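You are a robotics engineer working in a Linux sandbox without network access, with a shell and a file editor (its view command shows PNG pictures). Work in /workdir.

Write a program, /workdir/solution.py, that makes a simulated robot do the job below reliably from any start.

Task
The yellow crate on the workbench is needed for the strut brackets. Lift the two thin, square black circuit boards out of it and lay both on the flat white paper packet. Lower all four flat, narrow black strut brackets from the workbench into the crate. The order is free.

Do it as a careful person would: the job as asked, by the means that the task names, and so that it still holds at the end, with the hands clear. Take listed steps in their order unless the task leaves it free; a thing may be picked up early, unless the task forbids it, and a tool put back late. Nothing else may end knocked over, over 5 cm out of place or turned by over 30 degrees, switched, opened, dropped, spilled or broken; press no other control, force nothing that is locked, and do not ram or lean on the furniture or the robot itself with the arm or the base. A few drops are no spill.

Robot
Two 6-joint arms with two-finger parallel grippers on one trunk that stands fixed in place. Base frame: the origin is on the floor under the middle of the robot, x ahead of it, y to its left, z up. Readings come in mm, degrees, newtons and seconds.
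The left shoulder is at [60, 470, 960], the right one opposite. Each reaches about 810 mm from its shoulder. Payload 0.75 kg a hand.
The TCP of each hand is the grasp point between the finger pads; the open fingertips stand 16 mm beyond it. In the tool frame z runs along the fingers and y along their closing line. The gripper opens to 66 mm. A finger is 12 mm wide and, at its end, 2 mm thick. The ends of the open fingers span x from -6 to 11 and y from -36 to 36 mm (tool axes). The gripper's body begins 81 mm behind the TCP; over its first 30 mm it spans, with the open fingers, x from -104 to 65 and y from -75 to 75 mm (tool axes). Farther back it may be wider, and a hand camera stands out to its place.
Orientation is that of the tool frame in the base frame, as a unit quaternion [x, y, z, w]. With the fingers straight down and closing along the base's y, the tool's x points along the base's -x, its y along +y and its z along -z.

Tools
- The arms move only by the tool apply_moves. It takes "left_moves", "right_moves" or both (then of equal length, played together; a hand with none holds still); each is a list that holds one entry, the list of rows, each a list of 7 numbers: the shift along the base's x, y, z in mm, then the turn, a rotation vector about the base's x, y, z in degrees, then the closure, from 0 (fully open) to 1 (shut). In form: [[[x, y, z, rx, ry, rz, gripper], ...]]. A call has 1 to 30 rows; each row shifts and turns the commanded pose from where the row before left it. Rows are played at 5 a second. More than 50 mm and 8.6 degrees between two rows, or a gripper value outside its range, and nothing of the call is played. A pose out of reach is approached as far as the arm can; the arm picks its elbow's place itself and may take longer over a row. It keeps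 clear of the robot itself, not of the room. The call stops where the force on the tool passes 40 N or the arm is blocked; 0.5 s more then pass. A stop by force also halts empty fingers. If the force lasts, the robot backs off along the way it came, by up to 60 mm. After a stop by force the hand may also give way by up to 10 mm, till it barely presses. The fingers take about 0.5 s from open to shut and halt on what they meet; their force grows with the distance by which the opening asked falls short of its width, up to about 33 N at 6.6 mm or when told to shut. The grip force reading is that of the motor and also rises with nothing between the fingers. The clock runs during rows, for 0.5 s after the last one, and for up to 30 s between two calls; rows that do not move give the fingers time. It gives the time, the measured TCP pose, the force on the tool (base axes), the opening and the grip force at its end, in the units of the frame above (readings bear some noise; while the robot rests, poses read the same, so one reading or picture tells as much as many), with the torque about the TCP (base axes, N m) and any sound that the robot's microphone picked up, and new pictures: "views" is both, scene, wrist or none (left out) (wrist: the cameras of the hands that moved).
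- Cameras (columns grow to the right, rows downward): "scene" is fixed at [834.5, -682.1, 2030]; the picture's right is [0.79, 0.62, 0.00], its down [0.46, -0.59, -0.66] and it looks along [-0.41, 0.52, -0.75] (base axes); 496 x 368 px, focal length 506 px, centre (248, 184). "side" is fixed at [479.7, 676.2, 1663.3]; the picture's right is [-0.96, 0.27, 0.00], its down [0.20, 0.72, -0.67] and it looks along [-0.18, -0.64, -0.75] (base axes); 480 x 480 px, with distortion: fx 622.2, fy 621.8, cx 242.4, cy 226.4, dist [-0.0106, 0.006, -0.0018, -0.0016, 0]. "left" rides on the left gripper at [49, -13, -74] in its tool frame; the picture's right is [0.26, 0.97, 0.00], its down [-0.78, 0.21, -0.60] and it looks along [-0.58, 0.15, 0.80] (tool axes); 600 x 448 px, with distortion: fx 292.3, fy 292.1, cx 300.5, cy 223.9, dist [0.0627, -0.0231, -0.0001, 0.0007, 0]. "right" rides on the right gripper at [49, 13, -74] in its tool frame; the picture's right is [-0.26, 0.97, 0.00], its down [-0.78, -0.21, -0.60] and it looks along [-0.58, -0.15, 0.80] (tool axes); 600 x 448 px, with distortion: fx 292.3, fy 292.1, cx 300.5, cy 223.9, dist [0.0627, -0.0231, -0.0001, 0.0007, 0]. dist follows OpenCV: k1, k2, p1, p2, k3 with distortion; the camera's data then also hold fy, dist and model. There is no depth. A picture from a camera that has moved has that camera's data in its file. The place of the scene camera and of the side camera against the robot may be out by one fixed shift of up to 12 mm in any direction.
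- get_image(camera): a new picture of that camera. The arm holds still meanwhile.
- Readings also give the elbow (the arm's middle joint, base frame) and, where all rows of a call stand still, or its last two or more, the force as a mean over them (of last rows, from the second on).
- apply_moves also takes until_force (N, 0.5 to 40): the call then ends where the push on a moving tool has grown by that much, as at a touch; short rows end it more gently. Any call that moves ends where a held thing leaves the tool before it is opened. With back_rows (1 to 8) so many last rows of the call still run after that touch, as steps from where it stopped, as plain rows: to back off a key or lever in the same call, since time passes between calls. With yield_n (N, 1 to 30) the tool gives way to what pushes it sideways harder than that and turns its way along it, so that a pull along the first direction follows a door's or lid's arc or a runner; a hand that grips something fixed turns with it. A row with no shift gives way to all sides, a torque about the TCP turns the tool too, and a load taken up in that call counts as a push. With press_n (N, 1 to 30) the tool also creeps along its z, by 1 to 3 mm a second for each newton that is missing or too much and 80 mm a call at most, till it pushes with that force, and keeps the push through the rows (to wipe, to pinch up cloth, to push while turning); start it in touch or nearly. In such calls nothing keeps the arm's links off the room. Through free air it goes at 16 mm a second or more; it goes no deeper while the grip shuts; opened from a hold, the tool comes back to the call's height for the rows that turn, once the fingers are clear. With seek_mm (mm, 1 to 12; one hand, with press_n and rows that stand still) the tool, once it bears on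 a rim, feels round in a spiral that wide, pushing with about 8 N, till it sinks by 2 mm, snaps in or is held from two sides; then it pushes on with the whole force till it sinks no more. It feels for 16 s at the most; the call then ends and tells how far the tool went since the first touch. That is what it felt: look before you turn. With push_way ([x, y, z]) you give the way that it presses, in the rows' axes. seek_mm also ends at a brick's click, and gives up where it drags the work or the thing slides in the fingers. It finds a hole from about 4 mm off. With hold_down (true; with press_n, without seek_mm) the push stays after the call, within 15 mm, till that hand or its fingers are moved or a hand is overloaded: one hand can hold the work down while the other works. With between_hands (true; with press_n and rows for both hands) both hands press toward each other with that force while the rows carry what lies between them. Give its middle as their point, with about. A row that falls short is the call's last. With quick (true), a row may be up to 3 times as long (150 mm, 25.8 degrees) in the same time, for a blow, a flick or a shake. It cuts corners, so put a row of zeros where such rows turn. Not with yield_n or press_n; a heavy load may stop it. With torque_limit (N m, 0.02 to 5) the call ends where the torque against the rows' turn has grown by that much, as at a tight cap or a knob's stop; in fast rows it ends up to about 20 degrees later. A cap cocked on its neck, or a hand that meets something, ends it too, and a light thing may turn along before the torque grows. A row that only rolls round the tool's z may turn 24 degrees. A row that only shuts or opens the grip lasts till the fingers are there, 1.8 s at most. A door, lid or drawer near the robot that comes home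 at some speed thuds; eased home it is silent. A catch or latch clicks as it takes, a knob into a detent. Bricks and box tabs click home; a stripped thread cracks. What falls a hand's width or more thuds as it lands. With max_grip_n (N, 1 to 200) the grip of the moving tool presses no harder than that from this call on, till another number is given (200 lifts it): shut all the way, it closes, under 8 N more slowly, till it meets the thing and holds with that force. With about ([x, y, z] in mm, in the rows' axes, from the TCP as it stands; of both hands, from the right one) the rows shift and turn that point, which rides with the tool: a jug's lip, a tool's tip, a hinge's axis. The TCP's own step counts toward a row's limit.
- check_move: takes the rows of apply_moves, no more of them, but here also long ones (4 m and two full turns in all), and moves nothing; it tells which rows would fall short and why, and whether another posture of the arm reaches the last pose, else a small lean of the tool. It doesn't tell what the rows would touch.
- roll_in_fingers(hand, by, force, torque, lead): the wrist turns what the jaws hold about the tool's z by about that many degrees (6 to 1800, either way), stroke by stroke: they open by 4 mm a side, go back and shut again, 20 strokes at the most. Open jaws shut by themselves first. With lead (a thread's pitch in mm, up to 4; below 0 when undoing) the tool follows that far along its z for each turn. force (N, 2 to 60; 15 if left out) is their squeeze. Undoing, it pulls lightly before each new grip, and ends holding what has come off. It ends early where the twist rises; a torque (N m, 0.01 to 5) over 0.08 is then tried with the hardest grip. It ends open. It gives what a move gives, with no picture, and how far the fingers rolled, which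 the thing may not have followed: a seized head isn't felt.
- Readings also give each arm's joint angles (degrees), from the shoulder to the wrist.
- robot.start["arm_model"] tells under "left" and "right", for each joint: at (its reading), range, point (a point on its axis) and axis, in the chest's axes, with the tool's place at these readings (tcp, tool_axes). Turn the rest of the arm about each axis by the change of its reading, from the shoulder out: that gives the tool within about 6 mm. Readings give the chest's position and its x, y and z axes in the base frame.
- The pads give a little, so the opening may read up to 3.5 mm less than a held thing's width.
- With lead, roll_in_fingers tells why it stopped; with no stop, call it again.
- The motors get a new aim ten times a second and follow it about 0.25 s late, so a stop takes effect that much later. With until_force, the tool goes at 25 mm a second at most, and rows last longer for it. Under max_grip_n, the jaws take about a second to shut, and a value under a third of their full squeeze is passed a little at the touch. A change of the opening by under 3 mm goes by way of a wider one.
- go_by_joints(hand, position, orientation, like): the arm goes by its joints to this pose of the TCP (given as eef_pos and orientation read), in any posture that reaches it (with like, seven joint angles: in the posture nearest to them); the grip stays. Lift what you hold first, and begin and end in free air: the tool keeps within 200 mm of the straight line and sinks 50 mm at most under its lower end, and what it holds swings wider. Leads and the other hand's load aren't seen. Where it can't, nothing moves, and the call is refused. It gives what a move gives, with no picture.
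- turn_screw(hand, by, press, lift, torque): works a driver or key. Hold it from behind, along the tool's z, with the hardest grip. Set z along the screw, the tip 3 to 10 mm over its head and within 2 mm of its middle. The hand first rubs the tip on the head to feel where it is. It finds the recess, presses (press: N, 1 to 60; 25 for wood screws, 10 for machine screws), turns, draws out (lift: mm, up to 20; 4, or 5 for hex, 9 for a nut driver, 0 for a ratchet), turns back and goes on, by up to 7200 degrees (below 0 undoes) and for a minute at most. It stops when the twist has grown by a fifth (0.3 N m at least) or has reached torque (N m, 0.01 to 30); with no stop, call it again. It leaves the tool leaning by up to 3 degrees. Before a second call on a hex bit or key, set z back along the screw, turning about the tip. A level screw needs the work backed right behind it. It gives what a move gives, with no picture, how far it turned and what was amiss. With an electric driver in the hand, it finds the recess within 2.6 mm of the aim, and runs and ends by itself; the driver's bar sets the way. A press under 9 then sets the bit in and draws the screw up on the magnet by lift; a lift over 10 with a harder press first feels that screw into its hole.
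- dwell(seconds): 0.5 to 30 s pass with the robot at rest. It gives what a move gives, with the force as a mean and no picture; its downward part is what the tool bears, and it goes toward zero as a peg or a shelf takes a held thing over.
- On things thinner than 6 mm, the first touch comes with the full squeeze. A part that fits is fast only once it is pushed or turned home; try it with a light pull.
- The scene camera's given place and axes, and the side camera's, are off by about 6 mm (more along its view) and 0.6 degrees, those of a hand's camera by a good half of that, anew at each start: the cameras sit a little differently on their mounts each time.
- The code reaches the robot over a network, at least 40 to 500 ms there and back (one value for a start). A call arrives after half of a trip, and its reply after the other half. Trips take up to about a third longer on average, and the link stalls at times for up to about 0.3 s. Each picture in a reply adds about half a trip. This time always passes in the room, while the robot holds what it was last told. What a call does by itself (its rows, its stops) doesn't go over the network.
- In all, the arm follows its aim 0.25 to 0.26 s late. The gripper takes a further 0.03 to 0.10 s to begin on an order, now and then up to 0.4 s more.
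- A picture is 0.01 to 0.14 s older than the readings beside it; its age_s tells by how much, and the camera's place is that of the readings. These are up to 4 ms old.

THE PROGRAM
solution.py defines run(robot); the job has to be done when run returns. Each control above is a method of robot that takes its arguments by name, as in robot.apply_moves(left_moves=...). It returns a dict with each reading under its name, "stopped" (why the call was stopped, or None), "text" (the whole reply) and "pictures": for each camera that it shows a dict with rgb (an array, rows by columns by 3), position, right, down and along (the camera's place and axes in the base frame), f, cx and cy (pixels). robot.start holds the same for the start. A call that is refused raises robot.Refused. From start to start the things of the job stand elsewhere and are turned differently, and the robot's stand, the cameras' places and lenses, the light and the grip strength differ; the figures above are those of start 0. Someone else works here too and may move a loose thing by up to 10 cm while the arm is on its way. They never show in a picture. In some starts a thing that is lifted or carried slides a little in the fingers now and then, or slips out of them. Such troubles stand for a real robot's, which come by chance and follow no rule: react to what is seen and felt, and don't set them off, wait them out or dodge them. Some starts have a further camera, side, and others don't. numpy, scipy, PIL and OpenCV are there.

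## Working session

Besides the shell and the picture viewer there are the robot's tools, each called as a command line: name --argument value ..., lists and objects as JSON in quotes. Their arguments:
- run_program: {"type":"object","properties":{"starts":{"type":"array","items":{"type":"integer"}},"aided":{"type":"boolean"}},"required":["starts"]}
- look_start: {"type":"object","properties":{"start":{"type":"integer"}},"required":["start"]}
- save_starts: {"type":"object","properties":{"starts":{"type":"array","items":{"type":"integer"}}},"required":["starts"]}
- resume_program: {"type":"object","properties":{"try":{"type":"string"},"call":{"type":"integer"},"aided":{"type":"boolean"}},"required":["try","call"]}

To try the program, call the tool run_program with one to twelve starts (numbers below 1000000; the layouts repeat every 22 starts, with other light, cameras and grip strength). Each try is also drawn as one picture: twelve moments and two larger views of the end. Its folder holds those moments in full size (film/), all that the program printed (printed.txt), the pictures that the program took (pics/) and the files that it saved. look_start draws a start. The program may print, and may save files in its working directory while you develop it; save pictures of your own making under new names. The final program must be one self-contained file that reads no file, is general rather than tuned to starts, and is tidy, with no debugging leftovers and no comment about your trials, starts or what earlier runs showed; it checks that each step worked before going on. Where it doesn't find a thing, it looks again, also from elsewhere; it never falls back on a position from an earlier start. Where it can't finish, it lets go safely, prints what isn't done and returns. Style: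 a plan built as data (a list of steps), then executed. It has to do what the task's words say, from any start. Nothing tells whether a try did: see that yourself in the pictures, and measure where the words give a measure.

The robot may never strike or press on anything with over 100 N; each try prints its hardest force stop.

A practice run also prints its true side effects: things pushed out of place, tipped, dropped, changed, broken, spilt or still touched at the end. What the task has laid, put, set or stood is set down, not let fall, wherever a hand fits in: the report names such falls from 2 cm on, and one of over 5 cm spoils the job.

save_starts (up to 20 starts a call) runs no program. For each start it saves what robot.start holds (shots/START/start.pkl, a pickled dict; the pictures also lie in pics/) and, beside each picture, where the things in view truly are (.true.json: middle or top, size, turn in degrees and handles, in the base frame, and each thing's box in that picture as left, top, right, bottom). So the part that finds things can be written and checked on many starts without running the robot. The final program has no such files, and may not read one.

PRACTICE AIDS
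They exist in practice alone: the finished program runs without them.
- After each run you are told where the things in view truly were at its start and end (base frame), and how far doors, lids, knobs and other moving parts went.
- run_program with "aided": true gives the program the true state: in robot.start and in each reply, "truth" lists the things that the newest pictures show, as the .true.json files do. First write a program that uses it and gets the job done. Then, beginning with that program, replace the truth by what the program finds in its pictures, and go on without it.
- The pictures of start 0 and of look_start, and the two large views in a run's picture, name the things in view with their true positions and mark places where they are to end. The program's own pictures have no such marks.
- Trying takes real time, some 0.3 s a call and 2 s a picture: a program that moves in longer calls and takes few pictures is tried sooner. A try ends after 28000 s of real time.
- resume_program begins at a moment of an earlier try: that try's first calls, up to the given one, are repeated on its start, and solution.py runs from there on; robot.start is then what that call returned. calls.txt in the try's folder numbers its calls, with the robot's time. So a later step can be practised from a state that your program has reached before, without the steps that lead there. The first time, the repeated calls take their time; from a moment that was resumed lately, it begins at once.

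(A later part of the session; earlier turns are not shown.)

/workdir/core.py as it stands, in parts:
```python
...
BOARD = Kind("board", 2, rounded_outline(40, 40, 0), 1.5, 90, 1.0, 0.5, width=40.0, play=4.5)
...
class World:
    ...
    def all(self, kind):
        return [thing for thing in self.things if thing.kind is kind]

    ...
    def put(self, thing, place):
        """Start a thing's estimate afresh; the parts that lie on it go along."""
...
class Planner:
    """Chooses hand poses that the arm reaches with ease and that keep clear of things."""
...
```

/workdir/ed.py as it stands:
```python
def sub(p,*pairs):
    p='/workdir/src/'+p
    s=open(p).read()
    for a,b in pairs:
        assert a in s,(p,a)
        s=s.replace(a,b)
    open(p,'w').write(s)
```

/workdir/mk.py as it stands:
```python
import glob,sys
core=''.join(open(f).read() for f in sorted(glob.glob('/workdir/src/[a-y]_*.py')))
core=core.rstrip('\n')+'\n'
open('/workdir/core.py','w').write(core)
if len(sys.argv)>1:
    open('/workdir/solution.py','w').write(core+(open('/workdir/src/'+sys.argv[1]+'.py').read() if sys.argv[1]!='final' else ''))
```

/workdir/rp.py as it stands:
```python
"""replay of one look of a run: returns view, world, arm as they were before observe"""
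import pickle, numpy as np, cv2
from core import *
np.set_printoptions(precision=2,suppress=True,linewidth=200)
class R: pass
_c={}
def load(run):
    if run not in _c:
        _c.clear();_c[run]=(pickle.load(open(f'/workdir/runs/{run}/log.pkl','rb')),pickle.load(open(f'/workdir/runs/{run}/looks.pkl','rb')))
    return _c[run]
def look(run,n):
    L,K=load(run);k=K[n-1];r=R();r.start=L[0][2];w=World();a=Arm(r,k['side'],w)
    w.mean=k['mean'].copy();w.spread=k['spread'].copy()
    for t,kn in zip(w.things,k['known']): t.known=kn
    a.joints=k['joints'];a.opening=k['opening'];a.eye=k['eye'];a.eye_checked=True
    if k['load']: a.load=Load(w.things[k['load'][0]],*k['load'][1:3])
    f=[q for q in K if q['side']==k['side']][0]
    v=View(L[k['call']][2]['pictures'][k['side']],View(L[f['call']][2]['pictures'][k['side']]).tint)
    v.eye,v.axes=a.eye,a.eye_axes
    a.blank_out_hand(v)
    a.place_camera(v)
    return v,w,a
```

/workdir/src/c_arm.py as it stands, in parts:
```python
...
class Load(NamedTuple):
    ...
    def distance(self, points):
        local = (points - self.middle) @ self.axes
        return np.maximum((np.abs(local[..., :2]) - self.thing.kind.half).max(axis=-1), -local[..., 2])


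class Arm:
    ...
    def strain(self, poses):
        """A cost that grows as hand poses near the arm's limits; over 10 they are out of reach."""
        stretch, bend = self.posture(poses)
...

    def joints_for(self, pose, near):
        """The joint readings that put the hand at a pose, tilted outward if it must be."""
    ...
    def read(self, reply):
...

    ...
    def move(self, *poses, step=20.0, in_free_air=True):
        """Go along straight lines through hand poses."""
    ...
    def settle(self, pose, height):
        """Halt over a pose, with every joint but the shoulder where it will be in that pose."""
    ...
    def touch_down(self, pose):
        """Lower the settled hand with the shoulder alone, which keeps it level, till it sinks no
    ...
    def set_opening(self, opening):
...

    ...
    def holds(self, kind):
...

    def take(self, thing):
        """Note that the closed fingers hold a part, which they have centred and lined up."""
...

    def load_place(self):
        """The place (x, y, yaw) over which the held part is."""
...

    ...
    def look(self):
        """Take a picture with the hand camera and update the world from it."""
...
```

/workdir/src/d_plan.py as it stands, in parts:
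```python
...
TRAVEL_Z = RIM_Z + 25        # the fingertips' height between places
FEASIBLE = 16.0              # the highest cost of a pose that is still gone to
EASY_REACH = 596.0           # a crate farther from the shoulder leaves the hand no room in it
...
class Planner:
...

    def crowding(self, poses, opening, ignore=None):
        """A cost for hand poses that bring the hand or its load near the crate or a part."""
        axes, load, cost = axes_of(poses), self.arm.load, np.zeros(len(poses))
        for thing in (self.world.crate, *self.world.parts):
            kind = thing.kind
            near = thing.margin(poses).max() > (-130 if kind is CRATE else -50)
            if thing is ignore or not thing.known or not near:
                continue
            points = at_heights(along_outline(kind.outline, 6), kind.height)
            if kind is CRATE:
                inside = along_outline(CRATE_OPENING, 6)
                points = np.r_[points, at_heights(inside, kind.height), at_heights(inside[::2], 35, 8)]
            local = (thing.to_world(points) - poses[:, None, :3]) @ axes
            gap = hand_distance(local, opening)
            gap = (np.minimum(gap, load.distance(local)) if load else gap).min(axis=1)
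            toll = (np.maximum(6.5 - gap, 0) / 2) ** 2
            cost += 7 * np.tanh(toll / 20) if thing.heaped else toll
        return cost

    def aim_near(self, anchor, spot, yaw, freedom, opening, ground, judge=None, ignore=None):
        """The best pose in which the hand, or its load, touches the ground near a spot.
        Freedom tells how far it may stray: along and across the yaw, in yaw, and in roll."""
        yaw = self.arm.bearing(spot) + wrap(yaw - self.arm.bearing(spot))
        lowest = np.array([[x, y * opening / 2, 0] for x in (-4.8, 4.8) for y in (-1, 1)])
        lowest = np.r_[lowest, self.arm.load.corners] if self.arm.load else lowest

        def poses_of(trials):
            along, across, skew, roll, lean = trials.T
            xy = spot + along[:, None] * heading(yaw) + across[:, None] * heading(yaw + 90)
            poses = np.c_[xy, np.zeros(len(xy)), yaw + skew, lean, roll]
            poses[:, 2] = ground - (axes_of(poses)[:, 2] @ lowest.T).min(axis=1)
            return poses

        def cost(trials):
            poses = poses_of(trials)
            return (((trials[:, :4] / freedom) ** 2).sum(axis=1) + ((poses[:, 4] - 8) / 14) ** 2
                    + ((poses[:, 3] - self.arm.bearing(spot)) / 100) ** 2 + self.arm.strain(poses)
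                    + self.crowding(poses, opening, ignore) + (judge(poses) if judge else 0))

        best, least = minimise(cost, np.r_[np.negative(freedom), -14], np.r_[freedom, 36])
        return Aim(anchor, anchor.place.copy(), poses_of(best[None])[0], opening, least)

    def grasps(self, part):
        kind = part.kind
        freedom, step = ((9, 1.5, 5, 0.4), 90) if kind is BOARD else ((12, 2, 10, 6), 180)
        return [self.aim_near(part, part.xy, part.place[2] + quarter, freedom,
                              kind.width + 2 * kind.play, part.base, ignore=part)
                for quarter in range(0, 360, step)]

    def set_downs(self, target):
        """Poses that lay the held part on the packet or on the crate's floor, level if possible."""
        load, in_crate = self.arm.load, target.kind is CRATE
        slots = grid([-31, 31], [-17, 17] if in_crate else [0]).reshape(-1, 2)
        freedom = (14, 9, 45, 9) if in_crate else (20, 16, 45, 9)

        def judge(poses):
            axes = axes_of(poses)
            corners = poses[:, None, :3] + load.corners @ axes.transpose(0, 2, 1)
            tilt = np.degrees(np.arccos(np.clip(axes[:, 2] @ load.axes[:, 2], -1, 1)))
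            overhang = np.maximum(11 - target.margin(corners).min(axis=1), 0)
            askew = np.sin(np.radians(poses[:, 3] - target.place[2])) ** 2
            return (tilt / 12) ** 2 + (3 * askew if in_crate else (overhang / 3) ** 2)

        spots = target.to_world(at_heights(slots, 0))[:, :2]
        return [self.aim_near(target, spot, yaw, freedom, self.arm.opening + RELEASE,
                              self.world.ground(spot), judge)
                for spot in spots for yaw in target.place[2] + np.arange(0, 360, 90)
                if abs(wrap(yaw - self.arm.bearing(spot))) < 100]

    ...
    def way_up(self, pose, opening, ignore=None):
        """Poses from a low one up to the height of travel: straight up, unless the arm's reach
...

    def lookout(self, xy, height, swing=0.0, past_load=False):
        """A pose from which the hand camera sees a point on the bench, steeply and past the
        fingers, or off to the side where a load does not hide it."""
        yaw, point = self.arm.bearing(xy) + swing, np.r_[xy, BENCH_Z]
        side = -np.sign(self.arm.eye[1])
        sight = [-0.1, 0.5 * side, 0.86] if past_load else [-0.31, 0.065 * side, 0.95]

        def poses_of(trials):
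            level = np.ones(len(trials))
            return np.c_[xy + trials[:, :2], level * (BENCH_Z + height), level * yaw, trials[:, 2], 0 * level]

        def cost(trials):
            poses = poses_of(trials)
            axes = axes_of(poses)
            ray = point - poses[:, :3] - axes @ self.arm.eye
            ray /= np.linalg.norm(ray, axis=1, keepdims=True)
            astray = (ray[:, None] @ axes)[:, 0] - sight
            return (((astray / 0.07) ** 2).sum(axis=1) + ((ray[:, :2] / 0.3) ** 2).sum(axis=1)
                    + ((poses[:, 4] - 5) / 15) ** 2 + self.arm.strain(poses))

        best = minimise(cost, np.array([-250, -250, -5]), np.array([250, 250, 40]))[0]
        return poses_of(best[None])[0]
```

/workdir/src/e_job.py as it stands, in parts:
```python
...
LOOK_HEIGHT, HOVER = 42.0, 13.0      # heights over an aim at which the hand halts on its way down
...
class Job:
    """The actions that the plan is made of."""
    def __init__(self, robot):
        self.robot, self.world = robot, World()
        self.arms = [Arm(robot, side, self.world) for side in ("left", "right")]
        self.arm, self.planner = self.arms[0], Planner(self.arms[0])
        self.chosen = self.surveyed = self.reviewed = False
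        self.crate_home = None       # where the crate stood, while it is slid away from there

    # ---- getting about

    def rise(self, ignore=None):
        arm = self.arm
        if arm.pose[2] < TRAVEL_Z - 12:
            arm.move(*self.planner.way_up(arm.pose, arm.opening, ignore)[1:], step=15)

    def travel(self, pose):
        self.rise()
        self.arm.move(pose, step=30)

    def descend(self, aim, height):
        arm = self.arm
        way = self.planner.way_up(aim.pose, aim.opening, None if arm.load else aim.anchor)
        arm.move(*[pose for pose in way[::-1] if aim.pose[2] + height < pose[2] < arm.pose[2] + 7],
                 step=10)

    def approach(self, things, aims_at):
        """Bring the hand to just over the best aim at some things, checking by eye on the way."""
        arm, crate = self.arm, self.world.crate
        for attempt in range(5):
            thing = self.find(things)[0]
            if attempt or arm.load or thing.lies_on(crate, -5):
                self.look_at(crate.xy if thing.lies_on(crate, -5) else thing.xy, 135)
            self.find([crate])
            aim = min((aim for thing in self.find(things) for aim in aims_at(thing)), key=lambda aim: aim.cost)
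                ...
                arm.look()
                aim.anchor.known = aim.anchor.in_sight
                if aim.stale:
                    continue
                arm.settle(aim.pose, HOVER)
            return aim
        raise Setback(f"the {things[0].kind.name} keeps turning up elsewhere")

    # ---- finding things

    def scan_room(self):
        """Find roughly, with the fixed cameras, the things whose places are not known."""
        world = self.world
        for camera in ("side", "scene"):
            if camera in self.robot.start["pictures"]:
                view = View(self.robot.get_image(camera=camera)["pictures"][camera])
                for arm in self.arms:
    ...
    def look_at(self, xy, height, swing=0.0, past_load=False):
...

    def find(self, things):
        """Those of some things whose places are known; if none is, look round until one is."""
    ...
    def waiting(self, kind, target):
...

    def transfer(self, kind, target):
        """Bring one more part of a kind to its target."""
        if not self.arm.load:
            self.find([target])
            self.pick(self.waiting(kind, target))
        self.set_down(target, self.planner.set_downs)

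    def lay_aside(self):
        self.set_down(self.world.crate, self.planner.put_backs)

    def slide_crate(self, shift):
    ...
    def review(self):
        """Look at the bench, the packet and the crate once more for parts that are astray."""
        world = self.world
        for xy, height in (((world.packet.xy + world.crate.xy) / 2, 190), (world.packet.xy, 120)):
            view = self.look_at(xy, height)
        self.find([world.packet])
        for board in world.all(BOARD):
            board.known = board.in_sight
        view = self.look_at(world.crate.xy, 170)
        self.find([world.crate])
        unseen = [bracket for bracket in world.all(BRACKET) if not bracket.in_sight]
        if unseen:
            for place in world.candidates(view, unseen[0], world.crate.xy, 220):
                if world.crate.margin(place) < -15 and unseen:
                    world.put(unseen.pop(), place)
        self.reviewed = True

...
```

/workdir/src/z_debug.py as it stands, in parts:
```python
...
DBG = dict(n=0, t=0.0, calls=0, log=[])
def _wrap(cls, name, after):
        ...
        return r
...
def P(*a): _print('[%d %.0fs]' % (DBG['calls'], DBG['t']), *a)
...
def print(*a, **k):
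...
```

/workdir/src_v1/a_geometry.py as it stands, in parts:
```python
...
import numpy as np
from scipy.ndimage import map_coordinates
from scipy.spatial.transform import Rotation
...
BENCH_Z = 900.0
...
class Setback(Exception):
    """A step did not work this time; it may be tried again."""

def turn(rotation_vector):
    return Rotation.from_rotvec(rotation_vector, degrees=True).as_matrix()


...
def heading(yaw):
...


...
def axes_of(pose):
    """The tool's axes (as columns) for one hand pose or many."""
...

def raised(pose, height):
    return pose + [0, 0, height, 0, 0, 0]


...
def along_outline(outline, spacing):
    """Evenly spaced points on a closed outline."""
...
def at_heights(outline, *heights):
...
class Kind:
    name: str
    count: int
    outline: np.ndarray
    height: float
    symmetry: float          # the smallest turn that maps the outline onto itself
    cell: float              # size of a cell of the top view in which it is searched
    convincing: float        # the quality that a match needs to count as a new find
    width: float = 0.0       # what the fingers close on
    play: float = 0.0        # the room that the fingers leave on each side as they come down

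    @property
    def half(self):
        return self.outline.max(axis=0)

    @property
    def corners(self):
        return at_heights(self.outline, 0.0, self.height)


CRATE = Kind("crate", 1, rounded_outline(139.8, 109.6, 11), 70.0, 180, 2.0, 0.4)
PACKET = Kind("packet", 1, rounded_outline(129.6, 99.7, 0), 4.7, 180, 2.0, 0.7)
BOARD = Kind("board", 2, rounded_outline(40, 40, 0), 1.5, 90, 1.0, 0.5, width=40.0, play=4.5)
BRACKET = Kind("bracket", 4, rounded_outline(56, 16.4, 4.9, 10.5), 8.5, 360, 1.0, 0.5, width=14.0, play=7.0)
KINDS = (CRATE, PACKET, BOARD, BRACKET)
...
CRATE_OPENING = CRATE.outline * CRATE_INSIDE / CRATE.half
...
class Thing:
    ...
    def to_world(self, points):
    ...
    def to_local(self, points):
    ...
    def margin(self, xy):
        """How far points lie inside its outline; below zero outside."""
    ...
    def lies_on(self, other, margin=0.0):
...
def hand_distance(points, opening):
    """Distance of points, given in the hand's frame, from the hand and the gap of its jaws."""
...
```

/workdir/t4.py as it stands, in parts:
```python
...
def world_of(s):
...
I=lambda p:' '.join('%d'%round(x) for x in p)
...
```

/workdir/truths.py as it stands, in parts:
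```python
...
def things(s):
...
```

```bash
cd /workdir && for s in 24 26; do grep -v '^$' runs/019_start$s/printed.txt | grep -E 'settled|touch|grip|aim' | head -24 | cut -c1-170; done; grep -h ' touch' runs/019*/printed.txt | awk '{print $4}' | tr '\n' ' '; python3 bp.py 019_start24 019_start26
```

```text
[22 36s]   settled [ 0.4  1.  11.6 -0.2  0.5  1.1] lead [-0.6 -2.3  1.2]
[23 36s]   settled [ 0.5  0.8 11.9 -0.5  0.4  1.1] lead [-0.6 -2.3  1.2]
[23 36s]  aim board 3 [420.2 -22.3 905.7   0.1  12.3  -0. ] cost 3.1
[26 41s]   touch 1.0 off [ 0.6  0.1  1.  -0.1 -0.4  0.1] lead [ 1.8 -1.6  0.7] F [-2.1, -1.1, 11.4]
[27 43s]   grip 39.5 10.6 [422.1 -22.  905.6  -0.1  12.   -0.2]
[36 58s]   settled [ 0.7  0.2 11.2 -0.3  0.9  0.3] lead [ 0.8 -1.5  0.7]
[36 58s]  aim packet 1 [ 569.5 -189.8  906.     6.9   11.3    0.3] cost 0.1
[38 61s]   touch 0.0 off [ 0.4  0.3  0.  -0.3  0.1 -0.1] lead [ 1.5 -1.5  0.8] F [-5.0, -2.6, 8.6]
[53 86s]   settled [ 1.2  0.8 11.4 -0.   0.7  1.2] lead [-0.3 -3.   1.3]
[54 86s]   settled [ 1.7  1.  11.2 -0.2  0.6  1.2] lead [-0.3 -3.   1.3]
[54 86s]  aim board 2 [367.3 -21.1 905.    1.2   3.9  -0. ] cost 3.0
[56 89s]   touch 1.2 off [ 2.4  2.9  1.2 -0.1  0.3  0.3] lead [ 1.4 -1.8  0.8] F [-12.1, -19.0, 3.5]
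[57 92s]   grip 39.5 9.4 [370.8 -17.2 906.2   1.    4.4   0.4]
[66 105s]   settled [ 1.3 -0.4 11.2 -0.   1.2  0.3] lead [ 0.8 -2.6  1.3]
[66 105s]  aim packet 1 [ 563.3 -132.5  910.5   16.4   14.3    1.6] cost 1.6
[69 110s]   touch -3.9 off [ 0.1  0.6 -3.9  0.  -0.1 -0.2] lead [ 1.9 -2.5  1.4] F [-10.9, -8.4, 6.8]
[82 128s]   settled [ 0.7  1.  12.   0.3  1.1  0.4] lead [-0.3 -1.9  1. ]
[83 128s]   settled [ 0.8  0.7 12.1  0.2  1.   0.5] lead [-0.3 -1.9  1. ]
[83 128s]  aim board 3 [ 569.4 -189.2  905.6    6.7   11.     0. ] cost 0.1
[85 132s]   touch 0.5 off [-0.7  0.   0.5  0.3  0.1  0.2] lead [ 2.  -2.5  1.4] F [-2.6, -2.5, 10.6]
[86 135s]   grip 39.5 10.3 [ 570.3 -189.3  905.9    7.1   11.4   -0.1]
[97 178s]   settled [-0.1  1.5 12.2 -0.3  1.1  0.7] lead [-1.8 -1.8  1. ]
[99 181s]   touch 0.2 off [-1.4  0.6  0.2  0.1  0.4  0. ] lead [ 2.1 -2.6  1.6] F [-13.5, -7.5, 6.2]
[114 201s]   settled [ 0.6  1.6 10.6  0.   1.1  0.6] lead [-0.2 -2.9  1.8]
[19 38s]   settled [ 1.   0.4 11.8  0.1  0.8  0.9] lead [-1.9 -0.8  0.2]
[20 38s]   settled [ 0.7  0.3 11.3  0.2  0.6  0.9] lead [-1.9 -0.8  0.2]
[20 38s]  aim board 3 [415.8 -71.9 905.4  -0.7   7.4  -0.1] cost 2.9
[22 43s]   touch 0.3 off [ 0.1 -0.7  0.3  0.5 -0.1 -0. ] lead [ 1.2 -0.9  0.3] F [-3.9, -3.7, 12.0]
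[23 46s]   grip 39.2 10.1 [415.5 -70.5 904.4  -0.4   7.3  -0. ]
[32 63s]   settled [ 0.6 -0.  11.9 -0.1  1.   0.2] lead [-2.2 -0.8  0.2]
[32 63s]  aim packet 1 [ 566.8 -237.3  905.5    9.6    7.4   -0.3] cost 0.0
[34 66s]   touch 0.2 off [ 0.5 -0.4  0.2 -0.1  0.2  0.1] lead [ 0.8 -1.1  0.7] F [-9.5, -4.9, 5.9]
[48 94s]   settled [ 0.4  1.2 10.3 -0.   0.6  0.9] lead [-1.1  0.1 -0.2]
[50 96s]   settled [ 0.6  1.2 11.1 -0.   0.8  1.1] lead [-2.4  0.  -0.1]
[50 96s]  aim board 2 [365.1 -73.3 905.3   0.2   6.4  -0. ] cost 3.0
[52 100s]   touch 0.6 off [-0.1 -0.4  0.6  0.1  0.2  0.3] lead [ 1.  -0.4  0.3] F [-8.3, -11.6, 8.6]
[53 103s]   grip 39.5 9.7 [365.2 -73.3 905.9   0.3   6.6   0.3]
[62 120s]   settled [ 0.5  0.1 12.8 -0.   1.2  0.4] lead [ 0.2 -1.8  0.6]
[62 120s]  aim packet 1 [ 559.  -176.1  907.    10.1    9.3    0.4] cost 0.2
[65 125s]   touch -2.3 off [ 1.4 -0.2 -2.3  0.1  0.1 -0. ] lead [ 1.2 -1.3  0.7] F [-0.5, -0.5, 12.4]
[79 149s]   settled [ 1.3  0.1 14.9 -0.2  1.2  0.3] lead [-1.4 -1.3  0.5]
[81 151s]   settled [ 0.2 -0.2  8.8 -0.2  0.9  0.4] lead [-1.5 -0.9  0.6]
[81 151s]  aim board 3 [ 567.4 -237.4  905.3    9.3    7.6    0. ] cost 0.0
[83 155s]   touch 0.8 off [-0.2 -0.8  0.8 -0.1  0.3  0.1] lead [ 1.  -1.1  0.9] F [5.6, 2.1, 13.5]
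[84 158s]   grip 39.5 10.1 [ 567.1 -236.7  906.1    9.4    7.9    0.2]
[94 203s]   settled [ 0.6 -0.  15.8  0.2  1.4  0.4] lead [-2.2 -0.8  0.4]
[96 207s]   touch -0.2 off [-1.3 -0.2 -0.2  0.4 -0.1 -0. ] lead [ 1.  -1.1  0.6] F [-5.8, -2.7, 7.5]
[107 225s]   settled [ 0.9  0.1 12.6  0.   1.4  0.3] lead [-1.9 -1.3  0.8]
1.0 0.0 1.2 -3.9 0.5 0.2 0.6 -0.9 1.2 0.4 0.6 0.2 0.6 -0.3 0.7 0.4 0.6 -0.2 1.0 -0.5 0.6 0.8 0.3 0.2 0.6 -2.3 0.8 -0.2 0.4 -0.4 1.0 -0.2 0.6 0.2 1.4 0.8 0.8 0.0 1.0 -0.3 0.9 -0.0 1.4 -0.1 019_start24 
   est -0.2:  [0.6 0.4 r0.4 n14]  [0.6 0.3 r0.3 n14]  [0.5 0.3 r0.3 n14]
   est 0.4:  [0.8 0.6 r0.4 n12]  [0.9 0.3 r0.7 n13]  [0.8 0.4 r0.6 n13]
   est -0.1:  [0.7 0.6 r0.2 n12]  [0.7 0.7 r0.1 n12]
   est -0.4:  [0.5 0.6 r-0.1 n12]  [0.4 0.5 r-0.1 n12]
   est 0.7:  [0.8 0.1 r1.0 n15]  [0.7 -0.0 r1.0 n15]
   est 0.7:  [1.9 0.4 r2.1 n15]  [1.9 0.4 r2.1 n15]
   est -0.7:  [0.5 0.8 r-0.4 n11]  [0.4 0.7 r-0.4 n12]
   est -0.7:  [0.5 0.7 r-0.3 n10]  [0.4 0.6 r-0.3 n11]
   est -0.1:  [0.7 0.7 r0.1 n14]  [0.6 0.5 r0.1 n14]
   est 0.7:  [0.8 0.1 r1.0 n15]  [0.7 0.0 r1.0 n15]
   est -0.6:  [0.5 0.7 r-0.3 n10]  [0.5 0.7 r-0.3 n10]
019_start26 
   est -0.0:  [0.3 1.6 r-1.9 n9]  [0.2 1.9 r-2.5 n11]  [0.1 2.0 r-2.7 n9]
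   est 0.3:  [0.4 0.2 r0.4 n15]  [0.5 0.3 r0.3 n15]  [0.4 0.3 r0.2 n15]
   est 0.2:  [0.5 1.4 r-1.4 n8]  [0.4 1.4 r-1.4 n9]
   est 0.2:  [0.9 1.3 r-0.5 n11]  [0.9 0.2 r1.1 n10]
   est 0.7:  [0.6 -0.1 r1.0 n12]  [0.4 1.0 r-0.8 n11]
   est 0.7:  [0.7 -0.1 r1.1 n11]  [0.6 -0.0 r0.9 n10]
   est -0.8:  [-0.0 1.6 r-2.4 n12]  [-0.1 1.4 r-2.2 n11]
   est -0.6:  [0.2 0.3 r-0.2 n10]  [0.0 0.3 r-0.3 n5]
   est 0.2:  [0.6 0.2 r0.5 n11]  [0.4 0.6 r-0.3 n11]
   est 0.7:  [0.7 0.6 r0.2 n11]  [0.6 0.6 r-0.0 n12]
   est -0.7:  [0.0 1.5 r-2.1 n10]  [-0.1 1.4 r-2.2 n8]
```

```bash
cd /workdir && python3 - <<'E'
from ed import sub
s=open('/workdir/src/d_plan.py').read()
a=s.index('    def crowding(');b=s.index('    def aim_near(')
s=s[:a]+'''    def clearance(self, poses, opening, thing):
        """For hand poses: the gap between a thing and the hand or its load."""
        kind, load = thing.kind, self.arm.load
        points = at_heights(along_outline(kind.outline, 6), kind.height)
        if kind is CRATE:
            inside = along_outline(CRATE_OPENING, 6)
            points = np.r_[points, at_heights(inside, kind.height), at_heights(inside[::2], 35, 8)]
        local = (thing.to_world(points) - poses[:, None, :3]) @ axes_of(poses)
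        gap = hand_distance(local, opening)
        return (np.minimum(gap, load.distance(local)) if load else gap).min(axis=1)

    def crowding(self, poses, opening, ignore=None):
        """A cost for hand poses that bring the hand or its load near the crate or a part."""
        cost = np.zeros(len(poses))
        for thing in (self.world.crate, *self.world.parts):
            near = thing.margin(poses).max() > (-130 if thing.kind is CRATE else -50)
            if near and thing.known and thing is not ignore:
                toll = (np.maximum(6.5 - self.clearance(poses, opening, thing), 0) / 2) ** 2
                cost += 7 * np.tanh(toll / 20) if thing.heaped else toll
        return cost

'''+s[b:]
open('/workdir/src/d_plan.py','w').write(s)
sub('d_plan.py',
("FEASIBLE = 16.0 ","CARRY_Z = BENCH_Z + 38       # their height with a board, wherever the crate allows\nFEASIBLE = 16.0 "),
("((9, 1.5, 5, 0.4), 90)","((9, 1.5, 8, 0.4), 90)"),
('''    def set_downs(self, target):''','''    def pokes(self, part):
        """Poses that put the shut fingertips on top of a part."""
        return [self.aim_near(part, part.xy, part.place[2] + half, (*(0.55 * part.kind.half), 90, 20), 0,
                              part.base + part.kind.top, ignore=part) for half in (0, 180)]

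    def freeing_shift(self, part):
        """A short shift after which the hand has room to take a part."""
        crate, place = self.world.crate, part.place.copy()
        if crate.margin(place) > 0:
            return crate.xy - place[:2]

        def cost(shift):
            part.place[:2] += shift
            blocked = crate.margin(part.to_world(part.kind.corners)).max() > 0
            least = np.inf if blocked else min(aim.cost for aim in self.grasps(part))
            part.place[:] = place
            return least

        return min(40 * heading(np.arange(0, 360, 45)), key=cost)

    def set_downs(self, target):'''),
('''    def lookout(self''','''    def low_way(self, start, end):
        """Poses from over one pose to over another, each as low as the crate allows."""
        way, heights = np.linspace(start, end, 14), np.linspace(TRAVEL_Z, CARRY_Z, 12)
        for pose in way:
            column = raised(pose, heights[:, None] - pose[2])
            clear = np.cumprod(self.clearance(column, self.arm.opening, self.world.crate) > 15)
            pose[2] = heights[max(clear.sum() - 1, 0)]
        way[:, 2] = maximum_filter1d(way[:, 2], 3)
        return way

    def lookout(self'''))
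sub('a_geometry.py',
("import map_coordinates","import map_coordinates, maximum_filter1d"),
("    return pose + [0, 0, height, 0, 0, 0]","    return pose + height * np.eye(6)[2]"),
('''

def turn(rotation_vector):''','''

class NoRoom(Setback):
    """The hand cannot get at a thing where it lies."""


def turn(rotation_vector):'''),
("    width: float = 0.0 ","    top: float = 0.0         # its height with what stands on it\n    width: float = 0.0 "),
("0.5, width=40.0","0.5, top=4.0, width=40.0"),("0.5, width=14.0","0.5, top=8.5, width=14.0"))
s=open('/workdir/src/e_job.py').read()
a=s.index('    def approach(');b=s.index('    # ---- finding things')
s=s[:a]+'''    def carry_low(self, aim):
        """Carry a board to over an aim close to the bench, for only its thin edges are held."""
        arm = self.arm
        if self.world.crate.margin(arm.pose) > -60:
            self.rise()
        arm.move(*self.planner.low_way(arm.pose, aim.pose))

    def close_in(self, aim):
        """Bring the hand to just over an aim, checking by eye on the way that it still holds."""
        arm = self.arm
        if aim.anchor.kind is PACKET:
            self.carry_low(aim)
        else:
            self.travel(self.way_up_from(aim)[-1])
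            if not arm.load:
                arm.set_opening(aim.opening)
            arm.look()
            if aim.stale:
                return False
            self.descend(aim, LOOK_HEIGHT - 1)
        arm.look()
        if aim.stale:
            return False
        self.descend(aim, HOVER + 7)
        arm.settle(aim.pose, HOVER)
        if not arm.load:
            arm.look()
            aim.anchor.known = aim.anchor.in_sight
            if aim.stale:
                return False
            arm.settle(aim.pose, HOVER)
        return True

    def approach(self, things, aims_at):
        """Choose the best aim at some things and go to it; choose anew if they have moved."""
        crate = self.world.crate
        for attempt in range(5):
            thing = self.find(things)[0]
            in_crate = thing.lies_on(crate, -5)
            if attempt or in_crate:
                self.look_at(crate.xy if in_crate else thing.xy, 135)
            self.find([crate])
            aims = [aim for thing in self.find(things) for aim in aims_at(thing)]
            aim = min(aims, key=lambda aim: aim.cost)
            if aim.cost > FEASIBLE:
                raise NoRoom(f"the hand has no room at the {aim.anchor.kind.name}")
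            if self.close_in(aim):
                return aim
        raise Setback(f"the {things[0].kind.name} keeps turning up elsewhere")

'''+s[b:]
open('/workdir/src/e_job.py','w').write(s)
sub('e_job.py',
('''    def descend(self, aim, height):
        arm = self.arm
        way = self.planner.way_up(aim.pose, aim.opening, None if arm.load else aim.anchor)
        arm.move(*[pose for pose in way[::-1] if aim.pose[2] + height < pose[2] < arm.pose[2] + 7],
                 step=10)
''','''    def way_up_from(self, aim):
        return self.planner.way_up(aim.pose, aim.opening, None if self.arm.load else aim.anchor)

    def descend(self, aim, height):
        low, high = aim.pose[2] + height, self.arm.pose[2] + 7
        self.arm.move(*[pose for pose in self.way_up_from(aim)[::-1] if low < pose[2] < high], step=10)
'''),
("""        self.reviewed = False
        self.rise()
""","""        self.reviewed = False

    def drag_free(self, parts):
        \"\"\"Draw a part, with the fingertips on top of it, away from what keeps the hand off it.\"\"\"
        arm = self.arm
        aim = self.approach(parts, self.planner.pokes)
        part, shift = aim.anchor, self.planner.freeing_shift(aim.anchor)
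        arm.touch_down(aim.pose)
        pressed = raised(arm.pose, -9)
        arm.move(pressed, pressed + [*shift, 0, 0, 0, 0], step=5, in_free_air=False)
        self.world.put(part, part.place + [*shift, 0])
        self.rise(part)
        self.look_at(part.xy, 135)
"""),
("""            self.pick(self.waiting(kind, target))
""","""            try:
                self.pick(self.waiting(kind, target))
            except NoRoom:
                self.drag_free(self.waiting(kind, target))
                self.pick(self.waiting(kind, target))
"""),
("            view = self.look_at(xy, height)\n","            self.look_at(xy, height)\n"))
E
cat src/z_debug.py > src/z_drop.py; cat >> src/z_drop.py <<'E'

_pick = Job.pick
def pick(self, parts):
    _pick(self, parts)
    arm, w = self.arm, self.world
    DBG['picks'] = DBG.get('picks', 0) + 1
    if DBG['picks'] not in (1, 3): return
    rng = np.random.default_rng(int(abs(self.robot.start['pictures']['scene']['position'][0]) * 10) + DBG['picks'])
    self.rise()
    aim = min(self.planner.set_downs(w.packet), key=lambda a: a.cost)
    way = self.planner.low_way(arm.pose, aim.pose); way = way[:rng.integers(2, 9)]
    way[-1][5] += rng.normal() * 6
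    arm.move(*way)
    print('dropping at %s' % (w.crate.to_local(arm.pose[:3])))
    arm.set_opening(41.5); arm.set_opening(0)
    raise Setback('test drop')
Job.pick = pick
_wrap(Job, 'drag_free', lambda self, r, p: print('dragged to %s' % [self.world.crate.to_local(np.r_[t.xy, 900])[:2].round().tolist() for t in p if t.known]))
_wrap(Planner, 'freeing_shift', lambda self, r, p: print('drag from %s by %s' % (self.world.crate.to_local(np.r_[p.xy, 900])[:2], r)))
_mp = make_plan
def make_plan(job): return [s for s in _mp(job) if 'bracket' not in s.name]
E
python3 mk.py z_drop && cat t4.py
```

```text
from t1 import *
def world_of(s):
    st=pickle.load(open(f'shots/{s}/start.pkl','rb'));r=R();r.start=st
    w=World();T=things(s);a=Arm(r,'left' if s%22==0 else 'right',w)
    for k in KINDS:
        for t,x in zip(w.all(k),[x for x in T if NAMES.get(x['name']) is k]):
            w.put(t,[*x['centre'][:2],x['yaw']+(0 if k is BRACKET else 90)])
    return w,a
I=lambda p:' '.join('%d'%round(x) for x in p)
if __name__=='__main__':
  for s in map(int,sys.argv[1:]):
    w,a=world_of(s);P=Planner(a);sh=P.helpful_slide();print('==',s,'slide',sh,'lookouts',I(P.lookout(w.crate.xy,150)),'|',I(P.lookout(w.crate.xy,150,0,True)))
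    if sh.any():
        g=min(P.wall_grips(w.crate),key=lambda x:x.cost);print('grip',g.cost,I(g.pose),a.strain(raised(g.pose,42)[None]))
        w.put(w.crate,w.crate.place+[*sh,0])
    for kind,target in ((BOARD,w.packet),(BRACKET,w.crate)):
        todo=[t for t in w.all(kind) if t.known]
        while todo:
            t0=time.time()
            g=min((x for t in todo for x in P.grasps(t)),key=lambda x:x.cost);t=g.anchor;todo.remove(t)
            a.joints=a.joints_for(g.pose,a.model_joints);a.opening=kind.width;a.take(t)
            way=P.way_up(g.pose,kind.width);wc=max((a.strain(p[None])+P.crowding(p[None],kind.width))[0] for p in way)
            d=min(P.set_downs(target),key=lambda x:x.cost)
            way2=P.way_up(d.pose,d.opening);wc2=max((a.strain(p[None])+P.crowding(p[None],d.opening))[0] for p in way2)
            a.joints=a.joints_for(d.pose,a.model_joints);w.put(t,a.load_place());a.load=None
            print(kind.name[:3],'%.1f/%.1f'%(g.cost,wc),I(g.planned),'top',I((way[-1]-g.planned)[[0,1,4,5]]),'| %.1f/%.1f'%(d.cost,wc2),I(d.pose[3:]),'at',I(target.to_local(np.r_[t.xy,0])[:2]),I([wrap(t.place[2]-target.place[2],180)]),'top',I((way2[-1]-d.pose)[[0,1,4,5]]),'%.1fs'%(time.time()-t0))
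```

```bash
cd /workdir && python3 - <<'E'
from ed import sub
sub('e_job.py',("margin(arm.pose) > -60:","margin(arm.pose) > 0:"))
E
python3 mk.py z_drop && cat > t10.py <<'E'
from t4 import *
for s in map(int,sys.argv[1:]):
    w,a=world_of(s);P=Planner(a)
    for t in w.all(BOARD):
        g=min(P.grasps(t),key=lambda x:x.cost);a.joints=a.joints_for(g.pose,a.model_joints);a.opening=39;a.take(t)
        top=P.way_up(g.pose,39)[-1];d=min(P.set_downs(w.packet),key=lambda x:x.cost)
        way=P.low_way(top,d.pose);print(s,I(way[:,2]-900),'step %.0f'%np.linalg.norm(way[1,:2]-way[0,:2]),'strain',I(a.strain(way)))
        a.joints=a.joints_for(d.pose,a.model_joints);w.put(t,a.load_place());a.load=None
    b=w.all(BOARD)[0]
    for loc in ((45,30),(-45,30),(45,-30),(-45,-30),(0,30),(30,0)):
        w.put(b,[*w.crate.to_world(np.r_[loc,0])[:2],w.crate.place[2]]);p=min(P.pokes(b),key=lambda x:x.cost)
        print('   ',loc,'grasp %.0f'%min(x.cost for x in P.grasps(b)),'poke %.1f'%p.cost,I(p.pose[3:]),I(w.crate.to_local(p.pose[:3])))
    r=[]
    for yaw in range(0,90,10):
        w.put(b,[*w.crate.xy,w.crate.place[2]+yaw]);r.append(min(x.cost for x in P.grasps(b)))
    print('    centre',I(r))
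E
python3 t10.py 0 1 2 12 20
```

```text
0 69 90 90 90 90 90 90 90 43 38 38 38 38 38 step 22 strain 0 0 0 0 0 0 0 0 0 0 0 0 0 0
0 90 90 90 90 90 90 90 90 38 38 38 38 38 38 step 15 strain 0 0 0 0 0 0 0 0 0 0 0 0 0 0
    (45, 30) grasp 73 poke 1.2 -45 -2 8 43 22 9
    (-45, 30) grasp 74 poke 1.4 -46 -2 -10 -43 22 9
    (45, -30) grasp 75 poke 0.4 -44 10 5 41 -26 10
    (-45, -30) grasp 76 poke 1.7 -123 13 7 -41 -26 10
    (0, 30) grasp 1 poke 1.0 -46 -3 -4 2 24 9
    (30, 0) grasp 3 poke 0.0 -45 8 0 30 0 9
    centre 0 0 0 1 4 3 1 0 0
1 69 90 90 90 90 90 90 90 90 90 48 38 38 38 step 17 strain 0 0 0 0 0 0 0 0 0 1 0 0 0 1
1 90 95 95 95 95 95 90 64 38 38 38 38 38 38 step 18 strain 0 0 0 0 0 0 0 0 0 0 0 0 1 1
    (45, 30) grasp 171 poke 0.6 6 12 9 42 28 10
    (-45, 30) grasp 75 poke 1.4 2 -2 10 -39 29 9
    (45, -30) grasp 74 poke 1.4 2 14 -14 41 -34 10
    (-45, -30) grasp 74 poke 1.6 1 -1 -5 -36 -25 9
    (0, 30) grasp 0 poke 0.4 1 6 6 -1 26 9
    (30, 0) grasp 3 poke 0.1 24 8 1 30 0 9
    centre 0 0 0 1 4 3 0 0 0
2 79 90 90 90 90 90 90 90 69 38 38 38 38 38 step 20 strain 0 0 0 0 0 0 0 0 0 0 0 0 0 0
2 90 95 95 95 95 95 90 90 90 48 38 38 38 38 step 14 strain 0 0 0 0 0 0 0 0 1 0 0 0 0 1
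    (45, 30) grasp 171 poke 0.8 9 13 8 41 26 10
    (-45, 30) grasp 75 poke 1.5 2 -2 10 -39 29 9
    (45, -30) grasp 74 poke 1.6 3 15 -13 39 -34 10
    (-45, -30) grasp 74 poke 1.7 1 -1 -5 -36 -25 9
    (0, 30) grasp 0 poke 0.5 0 7 7 -1 28 9
    (30, 0) grasp 3 poke 0.2 26 10 2 30 0 9
    centre 0 0 0 1 4 3 0 0 0
12 90 95 95 95 95 90 90 90 90 54 38 38 38 38 step 18 strain 0 0 0 0 0 0 0 0 1 0 0 0 1 1
12 95 95 95 95 95 90 90 54 38 38 38 38 38 38 step 20 strain 0 0 0 0 0 0 0 0 0 0 0 0 0 1
    (45, 30) grasp 171 poke 1.4 12 19 14 43 28 10
    (-45, 30) grasp 75 poke 2.1 90 13 2 -38 24 10
    (45, -30) grasp 74 poke 2.8 1 22 -9 45 -29 11
    (-45, -30) grasp 74 poke 3.1 -1 0 -7 -34 -29 9
    (0, 30) grasp 3 poke 1.1 -4 7 14 0 28 9
    (30, 0) grasp 4 poke 0.7 1 12 11 29 0 10
    centre 0 1 3 5 10 5 2 1 0
20 74 90 90 90 90 90 90 90 90 90 43 38 38 38 step 18 strain 0 0 0 0 0 0 0 0 0 1 0 0 0 1
20 90 90 95 95 95 95 95 95 90 90 48 38 38 38 step 12 strain 0 0 0 0 0 0 1 1 1 1 0 0 1 1
    (45, 30) grasp 171 poke 0.8 11 14 7 42 26 10
    (-45, 30) grasp 75 poke 1.5 2 -2 10 -39 29 9
    (45, -30) grasp 74 poke 1.6 3 15 -13 39 -34 10
    (-45, -30) grasp 74 poke 1.7 1 -1 -5 -36 -25 9
    (0, 30) grasp 0 poke 0.5 1 9 6 -1 27 9
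    (30, 0) grasp 3 poke 0.2 26 10 2 30 0 9
    centre 0 0 0 1 4 3 0 0 0
```

```bash
cd /workdir && python3 - <<'E'
from ed import sub
sub('d_plan.py',('''        """Poses from over one pose to over another, each as low as the crate allows."""
        way, heights = np.linspace(start, end, 14), np.linspace(TRAVEL_Z, CARRY_Z, 12)
''','''        """Poses from over one pose to over another, coming down as soon as the crate allows."""
        way, heights = np.linspace(start, end, 20), np.linspace(TRAVEL_Z, CARRY_Z, 12)
'''),("way[:, 2] = maximum_filter1d(way[:, 2], 3)","way[:, 2] = [way[max(k - 1, 0):, 2].max() for k in range(len(way))]"),
("self.world.crate) > 15)","self.world.crate) > 13)"))
sub('a_geometry.py',("map_coordinates, maximum_filter1d","map_coordinates"))
sub('z_drop.py',("rng.integers(2, 9)","rng.integers(2, 12)"))
E
python3 mk.py z_drop
```

```text
(no output)
```

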